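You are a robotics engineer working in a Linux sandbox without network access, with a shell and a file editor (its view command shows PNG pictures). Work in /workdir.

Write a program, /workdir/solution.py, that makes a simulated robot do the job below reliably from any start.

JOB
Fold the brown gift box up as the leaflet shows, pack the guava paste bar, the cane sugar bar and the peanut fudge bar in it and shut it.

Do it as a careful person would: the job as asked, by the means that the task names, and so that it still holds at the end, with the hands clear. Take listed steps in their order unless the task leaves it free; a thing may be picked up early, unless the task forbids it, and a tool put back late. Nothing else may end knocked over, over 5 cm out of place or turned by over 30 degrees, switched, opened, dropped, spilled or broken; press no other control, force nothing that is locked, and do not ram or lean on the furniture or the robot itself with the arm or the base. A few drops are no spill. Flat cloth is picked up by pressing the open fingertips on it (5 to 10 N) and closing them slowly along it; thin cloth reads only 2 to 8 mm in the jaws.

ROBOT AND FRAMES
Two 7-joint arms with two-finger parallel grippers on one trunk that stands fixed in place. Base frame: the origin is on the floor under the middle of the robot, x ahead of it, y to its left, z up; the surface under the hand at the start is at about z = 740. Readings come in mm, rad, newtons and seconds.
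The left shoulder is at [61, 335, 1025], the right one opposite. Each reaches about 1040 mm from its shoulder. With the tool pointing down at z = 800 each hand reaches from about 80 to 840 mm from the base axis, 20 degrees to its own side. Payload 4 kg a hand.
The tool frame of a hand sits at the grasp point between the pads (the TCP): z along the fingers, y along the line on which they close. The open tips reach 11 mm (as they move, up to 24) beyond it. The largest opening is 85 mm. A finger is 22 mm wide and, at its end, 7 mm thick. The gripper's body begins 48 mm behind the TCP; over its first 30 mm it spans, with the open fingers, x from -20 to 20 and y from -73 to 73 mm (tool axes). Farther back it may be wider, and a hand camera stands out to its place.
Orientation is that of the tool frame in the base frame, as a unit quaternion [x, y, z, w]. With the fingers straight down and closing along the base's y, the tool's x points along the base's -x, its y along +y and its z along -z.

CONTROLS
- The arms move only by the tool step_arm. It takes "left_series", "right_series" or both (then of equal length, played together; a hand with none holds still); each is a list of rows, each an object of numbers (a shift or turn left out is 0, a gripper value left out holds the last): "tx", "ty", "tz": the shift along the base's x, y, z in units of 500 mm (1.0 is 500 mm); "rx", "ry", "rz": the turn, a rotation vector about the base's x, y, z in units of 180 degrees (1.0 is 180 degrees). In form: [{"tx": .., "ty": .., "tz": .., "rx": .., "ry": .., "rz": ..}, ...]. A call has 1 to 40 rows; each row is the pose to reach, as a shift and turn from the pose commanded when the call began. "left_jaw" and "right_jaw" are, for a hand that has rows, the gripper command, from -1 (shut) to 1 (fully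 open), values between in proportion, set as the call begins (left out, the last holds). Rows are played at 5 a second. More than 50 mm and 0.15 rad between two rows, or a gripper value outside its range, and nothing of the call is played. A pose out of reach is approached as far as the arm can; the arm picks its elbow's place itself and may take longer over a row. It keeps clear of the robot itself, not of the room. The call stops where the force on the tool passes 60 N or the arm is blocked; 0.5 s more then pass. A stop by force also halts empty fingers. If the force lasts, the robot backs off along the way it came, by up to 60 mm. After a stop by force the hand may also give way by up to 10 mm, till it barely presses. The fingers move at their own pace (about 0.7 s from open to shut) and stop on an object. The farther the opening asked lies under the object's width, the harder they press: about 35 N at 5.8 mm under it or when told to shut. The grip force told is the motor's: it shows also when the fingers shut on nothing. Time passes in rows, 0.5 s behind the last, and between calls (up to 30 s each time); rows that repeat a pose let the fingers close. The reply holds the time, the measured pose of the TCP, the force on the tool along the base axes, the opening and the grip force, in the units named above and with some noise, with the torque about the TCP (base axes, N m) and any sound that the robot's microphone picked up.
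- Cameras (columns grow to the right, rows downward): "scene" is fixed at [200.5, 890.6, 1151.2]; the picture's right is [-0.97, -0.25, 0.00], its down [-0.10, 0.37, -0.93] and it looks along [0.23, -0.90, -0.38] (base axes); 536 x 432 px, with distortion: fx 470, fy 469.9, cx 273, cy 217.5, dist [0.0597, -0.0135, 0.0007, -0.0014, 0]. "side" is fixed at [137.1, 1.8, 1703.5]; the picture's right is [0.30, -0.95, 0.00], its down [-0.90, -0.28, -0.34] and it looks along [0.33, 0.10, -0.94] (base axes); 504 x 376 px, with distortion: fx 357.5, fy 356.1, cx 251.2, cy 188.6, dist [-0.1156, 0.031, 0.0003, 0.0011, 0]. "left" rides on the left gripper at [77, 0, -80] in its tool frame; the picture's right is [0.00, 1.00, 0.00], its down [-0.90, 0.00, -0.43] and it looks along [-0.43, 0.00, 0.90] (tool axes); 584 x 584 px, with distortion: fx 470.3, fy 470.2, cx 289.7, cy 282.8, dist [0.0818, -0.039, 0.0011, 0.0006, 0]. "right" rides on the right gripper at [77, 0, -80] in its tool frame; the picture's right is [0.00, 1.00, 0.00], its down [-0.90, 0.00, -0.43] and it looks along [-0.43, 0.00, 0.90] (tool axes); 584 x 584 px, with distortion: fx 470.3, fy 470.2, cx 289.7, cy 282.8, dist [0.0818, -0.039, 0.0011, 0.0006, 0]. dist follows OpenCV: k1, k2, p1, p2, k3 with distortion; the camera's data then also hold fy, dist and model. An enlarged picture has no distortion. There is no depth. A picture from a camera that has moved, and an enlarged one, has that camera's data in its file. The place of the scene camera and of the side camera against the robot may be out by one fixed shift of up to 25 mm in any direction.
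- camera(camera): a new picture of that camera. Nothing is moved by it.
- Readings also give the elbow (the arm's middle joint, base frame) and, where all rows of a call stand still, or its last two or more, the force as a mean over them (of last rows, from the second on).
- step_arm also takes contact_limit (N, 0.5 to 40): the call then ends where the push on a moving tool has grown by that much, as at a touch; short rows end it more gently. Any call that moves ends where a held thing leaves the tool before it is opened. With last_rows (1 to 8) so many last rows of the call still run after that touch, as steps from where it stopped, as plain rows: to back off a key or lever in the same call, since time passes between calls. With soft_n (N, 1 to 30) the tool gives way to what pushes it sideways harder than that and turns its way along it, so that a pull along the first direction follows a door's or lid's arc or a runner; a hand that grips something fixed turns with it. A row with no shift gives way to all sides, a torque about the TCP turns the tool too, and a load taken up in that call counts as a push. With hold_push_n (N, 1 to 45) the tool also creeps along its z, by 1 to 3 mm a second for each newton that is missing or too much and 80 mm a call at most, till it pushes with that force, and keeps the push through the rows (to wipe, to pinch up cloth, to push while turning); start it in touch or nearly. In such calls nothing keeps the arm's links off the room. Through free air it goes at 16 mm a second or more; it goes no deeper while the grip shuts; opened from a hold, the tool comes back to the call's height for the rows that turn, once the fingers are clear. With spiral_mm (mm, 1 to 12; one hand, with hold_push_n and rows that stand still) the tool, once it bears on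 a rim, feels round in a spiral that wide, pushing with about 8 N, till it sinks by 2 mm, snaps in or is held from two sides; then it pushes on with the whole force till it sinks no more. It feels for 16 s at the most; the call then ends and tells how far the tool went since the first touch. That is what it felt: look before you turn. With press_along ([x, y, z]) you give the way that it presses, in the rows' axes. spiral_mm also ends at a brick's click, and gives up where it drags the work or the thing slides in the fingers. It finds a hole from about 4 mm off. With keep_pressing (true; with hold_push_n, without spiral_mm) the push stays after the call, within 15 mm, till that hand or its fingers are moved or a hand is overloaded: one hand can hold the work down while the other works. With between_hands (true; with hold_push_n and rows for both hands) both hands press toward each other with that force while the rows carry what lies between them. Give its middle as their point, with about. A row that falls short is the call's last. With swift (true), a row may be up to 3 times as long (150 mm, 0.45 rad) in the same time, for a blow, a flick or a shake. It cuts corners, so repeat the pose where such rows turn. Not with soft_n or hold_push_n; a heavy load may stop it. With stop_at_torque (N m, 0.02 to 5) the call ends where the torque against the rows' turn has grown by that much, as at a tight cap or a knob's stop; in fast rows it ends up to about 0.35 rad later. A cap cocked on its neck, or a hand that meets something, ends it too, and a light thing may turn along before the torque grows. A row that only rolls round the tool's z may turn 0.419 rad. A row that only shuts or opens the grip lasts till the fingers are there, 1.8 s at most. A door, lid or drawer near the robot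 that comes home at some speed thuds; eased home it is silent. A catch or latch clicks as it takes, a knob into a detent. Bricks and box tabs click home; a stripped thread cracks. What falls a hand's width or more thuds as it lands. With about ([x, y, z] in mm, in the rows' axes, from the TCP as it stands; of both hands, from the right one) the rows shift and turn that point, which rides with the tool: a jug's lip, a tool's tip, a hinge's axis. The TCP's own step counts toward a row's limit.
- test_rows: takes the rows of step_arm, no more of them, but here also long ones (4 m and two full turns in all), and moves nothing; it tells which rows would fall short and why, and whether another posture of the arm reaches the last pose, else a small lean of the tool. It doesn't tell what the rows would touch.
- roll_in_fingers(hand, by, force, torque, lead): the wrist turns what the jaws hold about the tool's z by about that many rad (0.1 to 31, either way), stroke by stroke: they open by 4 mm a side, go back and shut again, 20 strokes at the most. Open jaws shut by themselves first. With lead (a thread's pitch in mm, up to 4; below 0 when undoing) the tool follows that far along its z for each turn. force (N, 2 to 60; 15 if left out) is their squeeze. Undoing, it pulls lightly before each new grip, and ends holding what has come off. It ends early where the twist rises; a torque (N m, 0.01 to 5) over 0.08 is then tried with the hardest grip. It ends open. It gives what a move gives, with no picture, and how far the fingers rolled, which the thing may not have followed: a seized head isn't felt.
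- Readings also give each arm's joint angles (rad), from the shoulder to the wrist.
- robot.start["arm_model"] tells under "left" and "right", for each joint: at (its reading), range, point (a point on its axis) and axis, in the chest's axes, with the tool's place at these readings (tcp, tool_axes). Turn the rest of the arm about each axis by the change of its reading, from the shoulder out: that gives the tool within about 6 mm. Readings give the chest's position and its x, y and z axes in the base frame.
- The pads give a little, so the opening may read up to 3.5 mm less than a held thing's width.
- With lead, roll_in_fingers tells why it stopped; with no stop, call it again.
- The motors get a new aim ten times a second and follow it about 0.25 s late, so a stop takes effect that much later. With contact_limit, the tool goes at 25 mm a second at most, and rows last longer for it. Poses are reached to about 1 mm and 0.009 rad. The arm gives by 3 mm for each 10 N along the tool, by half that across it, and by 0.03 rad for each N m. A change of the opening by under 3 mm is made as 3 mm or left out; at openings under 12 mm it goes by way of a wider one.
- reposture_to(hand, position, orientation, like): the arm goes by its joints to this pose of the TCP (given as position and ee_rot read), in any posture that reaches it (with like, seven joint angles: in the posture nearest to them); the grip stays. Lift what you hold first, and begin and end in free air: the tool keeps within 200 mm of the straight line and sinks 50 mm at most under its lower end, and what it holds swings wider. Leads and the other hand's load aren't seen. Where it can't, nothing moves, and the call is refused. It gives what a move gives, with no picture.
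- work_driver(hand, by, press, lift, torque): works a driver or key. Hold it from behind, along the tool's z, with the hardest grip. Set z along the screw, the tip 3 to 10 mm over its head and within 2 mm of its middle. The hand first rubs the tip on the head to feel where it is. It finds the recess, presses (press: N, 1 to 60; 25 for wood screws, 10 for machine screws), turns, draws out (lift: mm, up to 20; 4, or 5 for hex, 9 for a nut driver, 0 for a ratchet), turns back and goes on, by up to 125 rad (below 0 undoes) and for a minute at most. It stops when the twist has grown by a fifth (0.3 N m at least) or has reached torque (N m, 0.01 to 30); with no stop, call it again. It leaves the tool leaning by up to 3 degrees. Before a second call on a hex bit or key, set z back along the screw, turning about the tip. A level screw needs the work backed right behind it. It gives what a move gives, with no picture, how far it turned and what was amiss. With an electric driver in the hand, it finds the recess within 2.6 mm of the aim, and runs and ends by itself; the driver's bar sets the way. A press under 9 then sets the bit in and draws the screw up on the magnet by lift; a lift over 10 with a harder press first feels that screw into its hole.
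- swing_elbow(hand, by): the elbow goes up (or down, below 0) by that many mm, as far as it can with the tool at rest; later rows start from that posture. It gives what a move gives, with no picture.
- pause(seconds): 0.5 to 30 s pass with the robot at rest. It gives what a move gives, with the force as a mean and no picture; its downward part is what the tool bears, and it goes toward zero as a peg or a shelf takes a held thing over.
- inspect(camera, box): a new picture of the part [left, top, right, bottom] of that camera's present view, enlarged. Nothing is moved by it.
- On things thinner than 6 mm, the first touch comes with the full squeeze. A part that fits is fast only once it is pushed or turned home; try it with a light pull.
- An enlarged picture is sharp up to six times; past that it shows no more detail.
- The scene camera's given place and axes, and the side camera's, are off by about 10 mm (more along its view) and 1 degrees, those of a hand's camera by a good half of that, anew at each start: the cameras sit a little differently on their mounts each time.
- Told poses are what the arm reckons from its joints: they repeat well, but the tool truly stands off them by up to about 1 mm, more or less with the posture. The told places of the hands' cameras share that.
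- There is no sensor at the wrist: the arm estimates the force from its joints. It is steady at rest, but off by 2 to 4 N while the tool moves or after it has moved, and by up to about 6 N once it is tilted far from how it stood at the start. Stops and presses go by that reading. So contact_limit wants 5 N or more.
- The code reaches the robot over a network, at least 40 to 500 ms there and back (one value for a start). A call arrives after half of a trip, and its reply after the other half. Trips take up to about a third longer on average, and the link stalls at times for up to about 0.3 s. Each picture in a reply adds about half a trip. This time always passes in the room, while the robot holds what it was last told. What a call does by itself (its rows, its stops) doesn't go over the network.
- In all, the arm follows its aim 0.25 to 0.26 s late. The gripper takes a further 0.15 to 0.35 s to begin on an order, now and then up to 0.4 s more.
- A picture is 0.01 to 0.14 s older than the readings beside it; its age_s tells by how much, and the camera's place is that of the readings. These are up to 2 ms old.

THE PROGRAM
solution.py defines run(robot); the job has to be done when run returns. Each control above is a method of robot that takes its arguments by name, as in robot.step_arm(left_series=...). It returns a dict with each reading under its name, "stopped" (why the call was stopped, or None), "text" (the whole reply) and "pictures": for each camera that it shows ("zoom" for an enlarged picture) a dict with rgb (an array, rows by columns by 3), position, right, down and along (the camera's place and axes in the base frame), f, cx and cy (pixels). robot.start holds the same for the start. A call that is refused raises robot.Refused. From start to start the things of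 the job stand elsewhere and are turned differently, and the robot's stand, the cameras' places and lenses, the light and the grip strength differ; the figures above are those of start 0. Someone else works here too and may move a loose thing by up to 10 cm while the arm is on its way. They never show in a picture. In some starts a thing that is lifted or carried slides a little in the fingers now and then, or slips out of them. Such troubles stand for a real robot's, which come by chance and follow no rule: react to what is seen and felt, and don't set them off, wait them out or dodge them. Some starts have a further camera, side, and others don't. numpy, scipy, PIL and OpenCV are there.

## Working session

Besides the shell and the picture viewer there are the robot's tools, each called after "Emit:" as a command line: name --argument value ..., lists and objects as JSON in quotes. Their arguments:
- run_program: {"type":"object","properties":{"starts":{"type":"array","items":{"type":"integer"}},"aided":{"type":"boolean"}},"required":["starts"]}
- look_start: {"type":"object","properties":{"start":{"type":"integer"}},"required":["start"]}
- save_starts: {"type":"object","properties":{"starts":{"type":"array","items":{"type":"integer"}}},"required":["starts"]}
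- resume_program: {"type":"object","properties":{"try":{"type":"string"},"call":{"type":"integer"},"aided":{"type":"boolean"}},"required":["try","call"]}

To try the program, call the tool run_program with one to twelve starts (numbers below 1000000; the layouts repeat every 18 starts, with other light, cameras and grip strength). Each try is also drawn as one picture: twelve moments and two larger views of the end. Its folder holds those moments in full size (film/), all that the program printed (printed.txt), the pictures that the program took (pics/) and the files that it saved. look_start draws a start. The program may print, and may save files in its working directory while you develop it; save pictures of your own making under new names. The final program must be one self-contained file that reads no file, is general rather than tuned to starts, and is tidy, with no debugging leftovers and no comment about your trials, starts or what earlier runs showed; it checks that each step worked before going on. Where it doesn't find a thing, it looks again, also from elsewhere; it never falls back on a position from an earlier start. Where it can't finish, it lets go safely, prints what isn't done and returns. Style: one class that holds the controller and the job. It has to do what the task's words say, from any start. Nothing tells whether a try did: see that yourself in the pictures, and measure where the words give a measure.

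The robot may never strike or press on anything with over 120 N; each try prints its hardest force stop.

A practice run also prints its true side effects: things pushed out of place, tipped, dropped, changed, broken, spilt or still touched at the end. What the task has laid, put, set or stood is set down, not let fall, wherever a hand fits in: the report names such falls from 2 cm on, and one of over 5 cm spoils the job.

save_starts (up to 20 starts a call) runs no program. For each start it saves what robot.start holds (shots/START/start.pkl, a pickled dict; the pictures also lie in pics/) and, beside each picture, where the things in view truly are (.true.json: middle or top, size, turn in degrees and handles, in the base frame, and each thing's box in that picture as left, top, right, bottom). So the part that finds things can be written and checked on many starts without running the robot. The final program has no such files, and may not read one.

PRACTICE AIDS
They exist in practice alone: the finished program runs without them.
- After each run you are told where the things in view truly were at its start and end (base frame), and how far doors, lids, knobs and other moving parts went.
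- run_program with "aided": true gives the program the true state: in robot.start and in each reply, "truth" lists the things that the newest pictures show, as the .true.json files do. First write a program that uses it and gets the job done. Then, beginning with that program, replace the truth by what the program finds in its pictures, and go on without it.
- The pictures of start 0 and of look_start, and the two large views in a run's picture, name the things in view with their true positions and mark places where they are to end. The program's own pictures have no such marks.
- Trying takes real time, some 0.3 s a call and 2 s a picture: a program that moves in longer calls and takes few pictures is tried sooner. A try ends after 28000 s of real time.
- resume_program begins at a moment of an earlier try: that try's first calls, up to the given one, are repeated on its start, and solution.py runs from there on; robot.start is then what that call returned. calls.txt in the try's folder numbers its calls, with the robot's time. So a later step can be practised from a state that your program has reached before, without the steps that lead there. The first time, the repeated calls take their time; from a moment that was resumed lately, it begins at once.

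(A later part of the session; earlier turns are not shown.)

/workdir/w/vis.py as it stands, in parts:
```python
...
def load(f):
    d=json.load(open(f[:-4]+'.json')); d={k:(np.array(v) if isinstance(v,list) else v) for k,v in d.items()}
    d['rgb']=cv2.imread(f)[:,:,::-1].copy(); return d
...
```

```bash
cd /workdir && grep -v "err \|fit 0" runs/067_start936/marks.txt | cut -c1-130 | head -50
```

```text
== 11 pack guava paste bar call 387 t1122
[389] bar guava paste bar [347.5,396.3,131.1,39.1] 0.86 bw=89 fw=90 lbe=90 lfe=90 liw=91 low=90 lwt=88 riw=91 row=90 rwt=88 tuck=-
[401] grip c37.4 o37.7 0.9 [-404,-92,6] f[-1,0,-2] o38 box-1-0+0/+0 
[405] confirm 11099 10993 held[-2,0,17] t0 
[406] load 0.67 [-270,13,28] f[0,1,1] o38 box-1-0+0/+0 held[-2,0,16] t0 
[407] carried 1.2 [47,13,44] f[-2,2,-1] o38 box-1-0+0/+0 held[-2,-1,17] t16 rbe=90 rfe=90
[408] down [48,13,7] f[0,2,0] o38 box-1-1+0/+0 held[-2,0,17] t11 
[419] packed {'guav': 48} 
== 12 pack cane sugar bar call 419 t1199
[421] bar cane sugar bar [536.4,472.2,57.1,39.7] 0.85 
[428] FAILED 
== 12 pack cane sugar bar call 428 t1225
[438] bar cane sugar bar [538.0,473.7,57.0,39.6] 0.89 
[450] grip c37.4 o40.1 3.9 [-483,111,5] f[0,1,0] o40 box-0-0+0/+0 
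[454] confirm 10983 10932 held[1,0,20] t0 
[455] load 0.57 [-270,13,28] f[-1,2,0] o40 box-0-0+0/+0 held[1,0,19] t0 
[471] FAILED 
== 12 pack cane sugar bar call 471 t1316
[487] packed {'guav': 48} 
[497] bar cane sugar bar [434.5,269.5,-0.4,36.1] 0.92 
[499] confirm 8599 8599 
[501] pinched 1.9 [39,-56,31] f[0,0,2] o2 box+0-0+0/+0 
[513] packed {'guav': 47} 
[515] bar cane sugar bar [435.5,270.9,0.0,39.4] 0.90 
[527] grip c37.4 o40.1 5.2 [-291,-8,6] f[0,2,0] o40 box-1-1+0/+0 
[531] confirm 12402 12402 held[-3,1,17] t0 
[532] load 0.47 [-269,12,28] f[0,-2,0] o40 box-1-1+0/+0 held[-3,1,17] t0 
[548] FAILED 
== 12 pack cane sugar bar call 548 t1483
[564] packed {'guav': 47} 
[574] bar cane sugar bar [436.1,248.0,0.1,37.1] 0.79 
[576] confirm 7754 7754 
[578] pinched 1.9 [39,-56,32] f[0,0,2] o2 box-1-1+0/+0 
[590] packed {'guav': 47} 
[592] bar cane sugar bar [437.1,248.8,-0.1,39.4] 0.90 
[604] grip c37.4 o40.1 5.1 [-291,-4,5] f[-2,1,-1] o40 box-1-0+0/+0 
[608] confirm 13827 13717 held[-3,0,16] t0 
[609] load 0.67 [-270,13,28] f[-1,1,0] o40 box-1-0+0/+0 held[-3,0,16] t0 
[610] carried 4.9 [-47,13,44] f[0,2,2] o40 box-1-0+0/+0 held[-3,0,16] t16 
[611] down [-48,14,7] f[-2,1,4] o40 box-1-0+0/+0 held[-3,0,16] t14 
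[622] packed {'guav': 48,'cane': -46} 
== 13 pack peanut fudge bar call 622 t1653
[624] confirm 7152 7152 
[626] pinched 1.9 [39,-56,32] f[-1,-1,2] o2 box-1+0+0/+0 
[638] packed {'guav': 47,'cane': -46} 
[640] confirm 8499 8499 lid=-1
[643] parted [-1,16,7] f[-1,-1,2] o33 box-1-1+0/+0 
[653] packed {'guav': 50,'cane': -49} 
[655] bar peanut fudge bar [575.3,-275.3,140.4,38.9] 0.82 
[667] grip c37.3 o38.9 3.3 [269,136,6] f[0,0,1] o39 box-1-1+0/+0 
```

```bash
cd /workdir/w && sed -i 's/if not(30<o and z<60): continue/if not(30<o and z<60 and o<45): continue/' t20.py && python3 t20.py 067 && python3 - <<'EOF'
import glob,json,collections
c=collections.Counter()
for f in glob.glob('/workdir/shots/*/pics/000_left.json')+glob.glob('/workdir/shots/*/pics/000_right.json'):
    j=json.load(open(f)); c[tuple((k,round(j[k]/10)*10) for k in('f','cx','cy') if k in j)]+=1
print(c.most_common(40))
l=[json.loads(x) for x in open('/workdir/runs/067_start936/log.jsonl')]
print([list(e['r']) for e in l if e['name']=='camera'][0])
EOF
```

```text
067_start936 gu 0.96/0.95 dz-1 t0 | ca 0.56/0.45 dz2 t0 | ca 0.96/0.86 dz1 t0 | ca 0.96/0.85 dz-1 t0 | pe 0.90/0.86 dz0 t0
[((('f', 470), ('cx', 290), ('cy', 280)), 72)]
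['stopped', 'taken', 'truth']
```

```bash
cd /workdir; ls; ls w; wc -l w/core.py; cat w/dev.py; cat w/mk3.py
```

```text
__pycache__
pics
runs
shots
solution.py
start0
w
a.png
b.png
base.py
c.png
c1.py
c2.py
c3.py
c4.py
c5.py
c6.py
core.py
core_v1.py
core_v2.py
core_v3.py
core_v4.py
core_v5.py
core_v6.py
core_v7.py
core_v8.py
dev.py
dev_v1.py
e1.py
e10.py
e2.py
e3.py
e4.py
e5.py
e6.py
e7.py
e8.py
e9.py
f1.py
f2.py
f3.py
f4.py
f5.py
f6.py
f7.py
g1.py
kin.py
log.py
mk.sh
mk2.sh
mk3.py
mock.py
mont.py
ms.py
off.py
p1.py
p2.py
p3.py
pic.py
pk.py
t.py
t10.py
t11.py
t12.py
t13.py
t14.py
t15.py
t16.py
t17.py
t18.py
t19.py
t2.py
t20.py
t3.py
t4.py
t5.py
t6.py
t7.py
t8.py
t9.py
vis.py
x1.py
x2.py
x2a.py
x3.py
x4.py
1179 w/core.py


import json,pickle,base64,zlib
KEEP=('mount','box','bends','bars','packed','rim','room','turning_spot','flat_place','folding_place','shutting_place')
def short(n): return ''.join(w[0] for w in n.split()) if n not in('lid','tuck') else n
def tname(n): return n.replace('brown gift box ','').replace('tuck flap','tuck').replace('lid wing','wing')
class Dev(GiftBoxPacker):
    first=0; last=99; n0=0
    def __init__(s,robot):
        super().__init__(robot); s.n=s.n0; s.T={}; s.snd=[]; s.shown={}; s.pic=0; s.note(robot.start)
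    def say(s,*a,loud=False):
        t=' '.join(map(str,a)).replace(', ',',')
        with open('marks.txt','a') as f: f.write(t+'\n')
        if loud: print(t)
    def note(s,r):
        for t in r.get('truth') or []: s.T[tname(t['name'])]=dict(t,at=s.n)
    def call(s,name,**k):
        try: r=super().call(name,**k)
        except s.robot.Refused as e: s.say('[%d] REFUSED'%s.n,name,str(e)[:200],loud=True); raise
        s.n+=1; s.note(r)
        ex=[l for l in r.get('text','').split('\n') if not l.startswith(('left_','right_','chest','time','left joints','right joints'))]
        s.snd+=[l[:90] for l in ex if 'leant' in l or 'heard' in l.lower()]
        if r.get('stopped') and 'contact_limit' not in k: s.snd.append('STOP '+r['stopped'][:60])
        if 'out of reach' in r.get('text',''): s.say('REACH',s.n,ex,[r[h+'_joint angles'] for h in HANDS],loud=True)
        with open('log.jsonl','a') as f: f.write(json.dumps(dict(n=s.n,name=name,k=k,r={a:b for a,b in r.items() if a not in('pictures','text')},extra=ex))+'\n')
        return r
    def snap(s,hand):
        v=super().snap(hand); v['n']=s.n; return v
    def ang(s):
        out=[]
        for n,v in sorted(s.T.items()):
            if 'now' in v and abs(v['now']-s.shown.get(n,0))>=1:
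                s.shown[n]=v['now']; out.append('%s=%.0f'%(short(n),v['now'])+('' if v['at']>=s.n-2 else '?'))
        return ' '.join(out)
    def mark(s,tag,hand=None):
        t='[%d] %s'%(s.n,tag); b=s.T.get('brown gift box')
        if hand: t+=' %s f%s o%.0f'%(s.local(hand,vec(*CORNER)).round().astype(int).tolist(),(s.axes().T@s.force(hand)).round().astype(int).tolist(),s.opening(hand))
        if b and b['at']==s.n and hand:
            d=s.axes().T@(vec(*b['centre'])-s.point((0,0,1))); t+=' box%+.0f%+.0f%+.0f/%+.0f'%(*d,(b['yaw']-s.box[2]+180)%360-180)+(' t%d'%b['tilt'] if b['tilt'] else '')
        for lh,ln in [(s.laden,s.held)]*bool(s.laden):
          if ln in s.T and s.T[ln]['at']==s.n:
            b=s.T[ln]; p,R=s.pose(lh); t+=' held%s t%d'%((R.T@(vec(*b['centre'])-p)).round().astype(int).tolist(),b['tilt'])
        s.say(t,s.ang(),*s.snd,loud=any('leant' in x or 'thud' in x for x in s.snd)); s.snd=[]
    held=None
    def pick_up(s,name): s.held=name; return super().pick_up(name)
    def find_bar(s,name,views):
        ok=super().find_bar(name,views); b=s.T.get(name)
        if ok and b: s.say('     err %+.1f %+.1f %+.1f'%(*(s.bars[name][:2]-b['centre'][:2]),(s.bars[name][2]-b['yaw']+90)%180-90))
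        return ok
    def measure(s,views,changed):
        before=(s.box.copy(),dict(s.bends),list(changed)); ok=super().measure(views,changed); b=s.T.get('brown gift box')
        true={n:s.T[n]['now'] for n in s.bends if n in s.T}
        with open('measures.pkl','ab') as f: pickle.dump(dict(n=[v['n'] for v in views],before=before,mount=s.mount,true=true,box=b and [*b['centre'][:2],b['yaw']],at={n:v['at'] for n,v in s.T.items()}),f)
        if ok and b:
            d=s.axes().T@(s.point((0,0,1))-vec(*b['centre']))
            s.say('     at',s.box.round().tolist(),'err %+.1f %+.1f %+.1f'%(*d[:2],(s.box[2]-b['yaw']+180)%360-180),*['%s %.0f/%.0f'%(short(n),s.bends[n],true[n]) for n in true if n in changed or abs(s.bends[n]-true[n])>4])
        return ok
    def steps(s): return super().steps()[s.first:s.last+1]
    def attempt(s,step,arguments,again):
        i=[(f,a) for _,f,a in super().steps()].index((step,arguments)); s.say('== %d %s %s call %d t%.0f'%(i,step.__name__,' '.join(arguments),s.n,s.state['time']))
        if not again: pickle.dump((s.n,{k:getattr(s,k) for k in KEEP}),open('state%d.pkl'%i,'wb'))
        ok=super().attempt(step,arguments,again)
        if not ok: s.mark('FAILED'); print('step',i,'call',s.n)
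        return ok
    def report(s):
        s.say('END',' '.join('%s=%.0f'%(short(n),v['now']) for n,v in sorted(s.T.items()) if 'now' in v),*['%s%s'%(n[:4],(s.axes().T@(vec(*s.T[n]['centre'])-s.point((0,0,0)))).round().astype(int).tolist()) for n in BARS if n in s.T],loud=True)
def run(robot):
    s=Dev(robot)
    if STATE: s.__dict__.update(pickle.loads(zlib.decompress(base64.b64decode(STATE))))
    s.work(); s.report()
STATE=None
"""mk3.py [last] | mk3.py RUN_start first [last] [extra.py]: build dev solution.py (with saved state for resuming)"""
import sys,pickle,base64,zlib,glob,py_compile
a=sys.argv[1:]; src=open('/workdir/w/core.py').read()+open('/workdir/w/dev.py').read()
ex=[x for x in a if x.endswith('.py')]; a=[x for x in a if x not in ex]
if len(a)>=2:
    d=glob.glob('/workdir/runs/'+a[0]+'*')[0]; n,st=pickle.load(open(d+'/state%s.pkl'%a[1].split(':')[0],'rb'))
    src+='STATE=%r\nDev.first=%s; Dev.n0=%d\n'%(base64.b64encode(zlib.compress(pickle.dumps(st))).decode(),a[1].split(':')[-1],n); print('resume',d.split('/')[-1],'call',n); a=a[2:]
if a: src+='Dev.last=%s\n'%a[0]
for x in ex: src+=open(x).read()
open('/workdir/solution.py','w').write(src); py_compile.compile('/workdir/solution.py',doraise=True)
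```

```bash
cd /workdir; sed -n 1,420p w/core.py
```

```text
import re
from contextlib import suppress

import cv2
import numpy as np
from numpy.lib.stride_tricks import sliding_window_view
from scipy.ndimage import map_coordinates
from scipy.spatial.transform import Rotation

HANDS = ("left", "right")
SIDE = {"left": 1, "right": -1}
OTHER = {"left": "right", "right": "left"}
ELBOW_UP = [0.0, 0.3, -0.2, 1.6, 0.0, 1.3, -1.4]
UP = np.array([0.0, 0.0, 1.0])
TABLE_Z = 740.0
CORNER = (-11.0, 0.0, 24.0)     # edge of the shut fingertips on the side away from the camera
BAR_GRIP = (0.0, 0.0, 22.3)     # where the middle of a held bar lies, level with the fingertips
BAR_SIZE = np.array([95.0, 40.0, 17.0])
FRONT, BACK = (0, -1), (0, 1)
BLANK_MIDDLE, BLANK_RADIUS = np.array([0.0, 50.0, 0.0]), 245
# name: (how warm and how green its wrapper is, the mm of squeeze that hold it without a dent)
BARS = {"guava paste bar": (1.3, -0.4, 2.6), "cane sugar bar": (0.32, 0.41, 2.6), "peanut fudge bar": (1.19, 0.36, 2.7)}
LEAST_GRIP = 0.75               # the squeeze in N that carries a bar
ELBOW_ROOM = 270                # this far from the open box's middle, a hand can turn freely
TWIST_SLIP = 0.14               # the fingers turn by this share more than the card they press on
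TRIES = 8
CELL = 5
CHART = np.stack(np.meshgrid(np.arange(0, 1100, CELL), np.arange(-800, 800, CELL), [TABLE_Z]), axis=-1)[:, :, 0]


class Trouble(Exception):
    """A step did not work."""


def require(condition, otherwise):
    if not condition:
        raise Trouble(otherwise)


def vec(*values):
    return np.array(values, float)


def unit(v):
    v = np.asarray(v, float)
    return v / np.linalg.norm(v)


def flat(v):
    return vec(v[0], v[1], 0.0)


def sin(degrees):
    return np.sin(np.radians(degrees))


def cos(degrees):
    return np.cos(np.radians(degrees))


def turn(axis, degrees):
    return Rotation.from_rotvec(unit(axis) * np.radians(degrees)).as_matrix()


def shoulder(hand):
    return vec(61, 335 * SIDE[hand], 0)


def nearer(spot):
    return "left" if spot[1] > 0 else "right"


def apart(a, b):
    return np.linalg.norm(np.asarray(a)[..., :2] - np.asarray(b)[..., :2], axis=-1)


def pointing_down(yaw):
    return turn(UP, yaw) @ np.diag([-1.0, 1.0, -1.0])


def split(rot, hand):
    """An orientation as lean (a rotation vector) and yaw, the yaw within the range of that hand's wrist."""
    axis = np.cross(-UP, rot[:, 2])
    size = np.linalg.norm(axis)
    lean = axis / size * np.arctan2(size, -rot[2, 2]) if size > 1e-9 else np.zeros(3)
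    upright = Rotation.from_rotvec(-lean).as_matrix() @ rot
    yaw = np.degrees(np.arctan2(upright[1, 0], upright[0, 0])) + 180
    return np.r_[lean, np.radians(SIDE[hand] * ((SIDE[hand] * yaw + 45) % 360 - 45))]


def join(parts):
    return Rotation.from_rotvec(parts[:3]).as_matrix() @ pointing_down(np.degrees(parts[3]))


def fingertips(opening):
    """The point midway between the fingertips, in the tool frame."""
    return vec(0, 0, np.sqrt(57.15 ** 2 - (opening / 2 - 6) ** 2) - 33)


# -------------------------------------------------------------------- shapes


def mirrored(half):
    return [*half, *[(-x, y) for x, y in half[::-1]]]


def blank_panels():
    """name: (the panel it hangs on, a point of its crease, the way it sticks out, its outline), on the flat blank."""
    ear = [(88.5, 57.6), (137, 57.6), (140.1, 62), (140.1, 102.5), (115.5, 116.6), (88.5, 118.5)]
    wing = [(82.3, 122.5), (93.5, 125), (102, 128.8), (113, 137), (129, 155), (138, 170), (138, 206), (82.3, 225.5)]
    tuck = [(77.8, 230), (77.8, 267), (75, 277.5), (66.7, 285.8), (55.5, 288.7)]
    inner = [(159.7, 53.4), (222, 50.6), (222.2, 41), (224, 38), (224, 21), (222.2, 18)]
    panels = {
        "base": (None, (0, 0), BACK, mirrored([(91, -56), (91, 56)])),
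        "front wall": ("base", (0, -56), FRONT, mirrored([(88.5, -56), (88.5, -119.3), (10.5, -119.3), (6, -110.5)])),
        "back wall": ("base", (0, 56), BACK, mirrored([(88.5, 56), (88.5, 120)])),
        "lid": ("back wall", (0, 120), BACK, mirrored([(82.3, 120), (82.3, 230)])),
        "tuck": ("lid", (0, 230), BACK, mirrored(tuck)),
    }
    for hand in HANDS:
        for name, parent, outline in (
                ("outer wall", "base", [(91, -56.8), (154.7, -56.8), (154.7, 56.8), (91, 56.8)]),
                ("wall top", hand + " outer wall", [(154.7, -55), (159.7, -53.4), (159.7, 53.4), (154.7, 55)]),
                ("inner wall", hand + " wall top", inner + [(x, -y) for x, y in inner[::-1]]),
                ("front ear", "front wall", [(x, -y) for x, y in ear]),
                ("back ear", "back wall", ear),
                ("wing", "lid", wing)):
            outline = [(-SIDE[hand] * x, y) for x, y in outline]
            panels[hand + " " + name] = (parent, outline[0], (-SIDE[hand], 0), outline)
    return panels


PANELS = blank_panels()


def card_faces(bends):
    """Both faces of every panel, in the box's frame, for the given bends of the creases."""
    frames, faces = {None: (np.eye(3), UP)}, []
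    for name, (parent, crease, out, outline) in PANELS.items():
        rot, origin = frames[parent]
        bend = turn(np.cross(flat(out), UP), bends.get(name, 0))
        frames[name] = rot, origin = rot @ bend, origin + rot @ (flat(crease) - bend @ flat(crease))
        faces += [np.c_[outline, np.full(len(outline), z)] @ rot.T + origin for z in (-0.8, 0.8)]
    return faces


def scatter(faces, count):
    """Points spread evenly over the faces."""
    fans = vec(*[(face[0], face[i - 1], face[i]) for face in faces for i in range(2, len(face))])
    areas = np.linalg.norm(np.cross(fans[:, 1] - fans[:, 0], fans[:, 2] - fans[:, 0]), axis=1)
    chosen = fans[np.searchsorted(np.cumsum(areas) / areas.sum(), (np.arange(count) + 0.5) / count)]
    return np.einsum("ij,ijk->ik", np.random.default_rng(0).dirichlet((1, 1, 1), count), chosen)


def bar_faces(width=BAR_SIZE[1]):
    ring = vec((-1, -1), (1, -1), (1, 1), (-1, 1)) * (BAR_SIZE[0], width) / 2
    low, high = np.c_[ring, np.zeros(4)], np.c_[ring, np.full(4, BAR_SIZE[2])]
    return [high] + [vec(low[i - 1], low[i], high[i], high[i - 1]) for i in range(4)]


def placed(points, place):
    """Points of a thing's own frame when it stands on the table at (x, y, heading)."""
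    return points @ turn(UP, place[2]).T + (place[0], place[1], TABLE_Z)


# -------------------------------------------------------------------- pictures


def ramp(values, low, high):
    return np.clip((values - low) / (high - low), 0, 1)


def read_picture(picture):
    """A picture without distortion, its colours told relative to the table's, which is the coolest thing in sight."""
    lens = vec((picture["f"], 0, picture["cx"]), (0, picture.get("fy", picture["f"]), picture["cy"]), (0, 0, 1))
    rgb = cv2.undistort(np.asarray(picture["rgb"], np.float32), lens, vec(*picture.get("dist", np.zeros(5))))
    red, green, blue = np.log(cv2.GaussianBlur(rgb, (0, 0), 0.7) + 4).transpose(2, 0, 1)
    tints = np.stack([red - blue, green - (red + blue) / 2, (red + green + blue) / 3])
    bright = tints[:, tints[2] > np.percentile(tints[2], 70) - 0.7]
    table = np.median(bright[:, bright[0] < np.percentile(bright[0], 8) + 0.15], axis=1)
    warm, green, light = tints - table[:, None, None]
    lit = ramp(light, -1.6, -1.3)
    return {"lens": lens, "eye": vec(*picture["position"]),
            "axes": np.column_stack([picture["right"], picture["down"], picture["along"]]),
            "warm": warm, "green": green, "lit": lit,
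            "table": ramp(light, -1.0, -0.7) * (1 - 2 * ramp(warm, 0.08, 0.16)),
            "card": lit * (2 * ramp(warm, 0.1, 0.65) - 1) * ramp(abs(green - 0.05), 0.15, 0.1)}


def wrapper(view, name):
    """1 on that bar's wrapper, -1 beside it and 0 where it is too dark to tell."""
    warm, green = BARS[name][:2]
    likeness = ramp(view["green"] / green, 0.2, 0.8) * ramp(abs(view["warm"] - warm), 0.7, 0.5)
    return cv2.morphologyEx(2 * likeness - 1, cv2.MORPH_CLOSE, np.ones((9, 9))) * view["lit"]


def on_chart(points):
    return (points - CHART[0, 0])[..., :2] / CELL


def project(view, points, mount):
    """Pixels of points; `mount` is the camera's shift (mm) and turn (degrees) from its told place."""
    seen = ((points - view["eye"]) @ view["axes"] - mount[:3]) @ Rotation.from_rotvec(mount[3:], degrees=True).as_matrix()
    seen[..., 2] = np.maximum(seen[..., 2], 10)
    return (seen @ view["lens"].T)[..., :2] / seen[..., 2:]


def sample(image, pixels):
    return map_coordinates(image, [pixels[..., 1], pixels[..., 0]], order=1)


def silhouette(shape, faces):
    mask = np.zeros(shape, np.float32)
    for face in faces:
        cv2.fillPoly(mask, [np.round(face * 16).astype(np.int32)], 1, shift=4)
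    return mask


def match_outline(evidence, faces, reach):
    """Follow the rim of the faces' silhouette and look across it for the rim in the picture.
    `evidence` is 1 on the thing, -1 beside it and 0 where that is not known. Gives for each match the two corners
    it lies between, its share of the way, the rim's normal and the offset, and the number of places looked at."""
    corners = np.vstack(faces)
    ends = np.cumsum([len(face) for face in faces])
    following = np.arange(1, ends[-1] + 1)
    following[ends - 1] = np.r_[0, ends[:-1]]
    sides = corners[following] - corners
    lengths = np.linalg.norm(sides, axis=1) + 1e-6
    counts = np.minimum(lengths / 4, 200).astype(int)
    first = np.repeat(np.arange(len(corners)), counts)
    share = np.concatenate([(np.arange(count) + 0.5) / count for count in counts])
    spots = corners[first] + sides[first] * share[:, None]
    normals = sides[first, ::-1] * (1, -1) / lengths[first, None]
    mask = silhouette(evidence.shape, faces)
    inward = sample(mask, spots - 2 * normals) - sample(mask, spots + 2 * normals)
    rim = (abs(inward) > 0.95) & (abs(sample(evidence, spots - 4 * normals) * sample(evidence, spots + 4 * normals)) > 0.1)
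    first, share, spots, normals = first[rim], share[rim], spots[rim], normals[rim] * np.sign(inward[rim, None])
    steps = np.arange(-reach - 4, reach + 5)
    across = sliding_window_view(sample(evidence, spots[:, None] + normals[:, None] * steps[:, None]), 9, axis=1)
    clarity = np.minimum(across[..., :4].mean(axis=2), -across[..., 5:].mean(axis=2))
    best = np.argmax(clarity - abs(steps[4:-4]) * 0.2 / reach, axis=1)
    each = np.arange(len(best))
    offsets = best - reach + across[each, best, 2:7].sum(axis=1) / 2
    clear = clarity[each, best] > 0.4
    return first[clear], following[first[clear]], share[clear, None], normals[clear], offsets[clear], len(clear)


def fit_outline(evidences, draw, start, spread, reaches=(24, 24, 12, 12, 6, 6, 3, 3)):
    """Adjust values till the faces that `draw` gives for each picture lie on the outlines seen.
    Gives the values, their uncertainties and the share of the outline that fits."""
    values, spread = vec(*start), vec(*spread)
    for reach in reaches:
        drawn = draw(values)
        nudged = [draw(values + step) for step in np.eye(len(values)) * 0.05]
        slopes, offsets, tried = [], [], 0
        for i, evidence in enumerate(evidences):
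            first, second, share, normals, found, count = match_outline(evidence, drawn[i], reach)
            motion = np.stack([np.vstack(other[i]) - np.vstack(drawn[i]) for other in nudged]) / 0.05
            slopes.append(((motion[:, first] * (1 - share) + motion[:, second] * share) * normals).sum(axis=2).T)
            offsets.append(found)
            tried += count
        slopes, offsets, change = np.vstack(slopes), np.concatenate(offsets), np.zeros(len(values))
        for _ in range(4):
            weights = 0.25 / (1 + ((offsets - slopes @ change) / (reach / 3)) ** 2) ** 2
            certainty = slopes.T * weights @ slopes + np.diag(spread ** -2)
            change = np.linalg.solve(certainty, slopes.T * weights @ offsets + (start - values) / spread ** 2)
        values = values + change
    return values, np.sqrt(np.diag(np.linalg.inv(certainty))), np.sum(abs(offsets) < 2) / max(tried, 40)


class GiftBoxPacker:
    def __init__(self, robot):
        self.robot = robot
        self.state = robot.start
        self.aim = {hand: self.pose(hand) for hand in HANDS}
        self.mount = {hand: np.zeros(6) for hand in HANDS}
        self.box = vec(0, 0, 0)
        self.bends = dict.fromkeys(list(PANELS)[1:], 0.0)
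        self.bars = {}
        self.packed = {}
        self.laden = self.lifted_print = None
        self.clicked = False
        self.rim = self.room = None
        self.turning_spot = self.flat_place = self.folding_place = self.shutting_place = None

    # ---------------------------------------------------------------- moving

    def call(self, control, **arguments):
        reply = getattr(self.robot, control)(**arguments)
        if "left_position" in reply:
            self.state = reply
        self.clicked |= "click" in reply["text"]
        return reply

    def pose(self, hand):
        return vec(*self.state[hand + "_position"]), Rotation.from_quat(self.state[hand + "_ee_rot"]).as_matrix()

    def force(self, hand):
        return vec(*self.state[hand + "_wrist_force"])

    def opening(self, hand):
        return self.state[hand + "_opening"]

    def settle(self, *hands):
        """Take the measured pose as the commanded one, which holds while the hand bears no load."""
        for hand in hands:
            self.aim[hand] = self.pose(hand)

    def wait(self, seconds):
        self.call("pause", seconds=seconds)

    def move_both(self, ways, jaws=None, step=45, swing=0.14, rest=0, **options):
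        """Lead each hand through its list of poses, the hands keeping pace with each other."""
        last = dict(self.aim)
        rows = {hand: [] for hand in ways}
        for i in range(max(map(len, ways.values()))):
            goal = {hand: way[min(i, len(way) - 1)] for hand, way in ways.items()}
            shift = {hand: goal[hand][0] - last[hand][0] for hand in ways}
            change = {hand: split(goal[hand][1], hand) - split(last[hand][1], hand) for hand in ways}
            count = int(max(max(np.linalg.norm(shift[h]) / step, (np.linalg.norm(change[h][:3]) + abs(change[h][3])) / swing)
                            for h in ways)) + 1
            for hand in ways:
                place, rot = last[hand]
                rows[hand] += [(place + shift[hand] * k / count, join(split(rot, hand) + change[hand] * k / count))
                               for k in range(1, count + 1)]
            last = goal
        for hand in ways:
            rows[hand] += [last[hand]] * rest
        for first in range(0, max(map(len, rows.values())), 40):
            arguments = dict(options)
            for hand in ways:
                chunk = rows[hand][first:first + 40]
                arguments[hand + "_series"] = [self.row(self.aim[hand], pose) for pose in chunk]
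                self.aim[hand] = chunk[-1]
                if jaws and jaws.get(hand) is not None:
                    arguments[hand + "_jaw"] = float(np.clip(jaws[hand] / 42.5 - 1, -1, 1))
            reply = self.call("step_arm", **arguments)
            shortfalls, stopped = re.findall(r"short by ([\d.]+) mm and ([\d.]+) rad", reply["text"]), reply["stopped"]
            if shortfalls or stopped:
                self.settle(*ways)
            require(all(float(mm) < 3 and float(rad) < 0.1 for mm, rad in shortfalls), "a pose is out of reach")
            if stopped and "left the tool" in stopped:
                done = first + int(re.search(r"row (\d+)", reply["text"]).group(1)) - 1
                return self.move_both({hand: rows[hand][done:] or rows[hand][-1:] for hand in ways}, jaws, step, swing, **options)
            if stopped and "contact_limit" not in options:
                raise Trouble("the arm was stopped: " + stopped)
            if stopped:
                return True
        return False

    @staticmethod
    def row(base, pose):
        values = np.r_[(pose[0] - base[0]) / 500, Rotation.from_matrix(pose[1] @ base[1].T).as_rotvec() / np.pi]
        return dict(zip(("tx", "ty", "tz", "rx", "ry", "rz"), map(float, values)))

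    def move(self, hand, *poses, jaw=None, **options):
        return self.move_both({hand: poses}, {hand: jaw}, **options)

    def shift(self, hand, offset, **options):
        place, rot = self.aim[hand]
        return self.move(hand, (place + offset, rot), **options)

    def grip(self, hand, opening):
        self.shift(hand, 0, jaw=opening)

    def travel(self, hand, pose, over, jaw=None):
        """Up to the height `over` above the table, across, and down to the pose."""
        place, rot = self.aim[hand]
        level = TABLE_Z + over
        if place[2] < level - 5:
            self.move(hand, (vec(*place[:2], level), rot))
        self.move(hand, (vec(*pose[0][:2], max(level, pose[0][2])), pose[1]), pose, jaw=jaw, rest=1)

    def stand_by(self, hand):
        """Out of the way, with the elbow up."""
        place, rot = self.aim[hand]
        home = {"hand": hand, "position": [430, 420 * SIDE[hand], TABLE_Z + 320], "like": ELBOW_UP,
                "orientation": Rotation.from_matrix(pointing_down(270 * SIDE[hand])).as_quat().tolist()}
        if place[2] < TABLE_Z + 280:
            self.move(hand, (vec(*place[:2], TABLE_Z + 300), rot))
        try:
            self.call("reposture_to", **home)
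        except self.robot.Refused:
            self.move(hand, (vec(*home["position"]), rot))
            self.call("reposture_to", **home)
        self.settle(hand)

    def touch_down(self, hand, depth):
        return self.shift(hand, -UP * depth, contact_limit=5, step=2)

    # ---------------------------------------------------------------- looking

    def snap(self, hand):
        return dict(read_picture(self.call("camera", camera=hand)["pictures"][hand]), hand=hand)

    def look_at(self, hand, spot, yaw, height):
        """A picture with a spot of the table as near its middle as the arm's reach allows."""
        rot = pointing_down(yaw * SIDE[hand])
        out = flat(spot) + rot[:, 0] * (0.42 * (height + 80) - 77) - shoulder(hand)
        out *= min(1, np.sqrt(685 ** 2 - (height + 25) ** 2) / np.linalg.norm(out))
        self.move(hand, (shoulder(hand) + out + UP * (TABLE_Z + height), rot), jaw=85, rest=2)
        return self.snap(hand)

    def look_around(self, hand):
        """Pictures of this hand's half of the table."""
        self.stand_by(hand)
        views = [self.look_at(hand, (x, y * SIDE[hand]), yaw, height) for x, y, yaw, height in
                 ((400, 270, 270, 400), (620, 270, 270, 340), (430, 540, 90, 400), (720, 420, 35, 340))]
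        self.stand_by(hand)
        return views

    def pixels(self, view, points):
        return project(view, points, self.mount[view["hand"]])

    def drawn(self, view, faces, place):
        return [self.pixels(view, placed(face, place)) for face in faces]

    def cover(self, views, faces, place):
        """Card pixels less table pixels under the faces."""
        return sum(np.vdot(view["card"], silhouette(view["card"].shape, self.drawn(view, faces, place))) for view in views)
```

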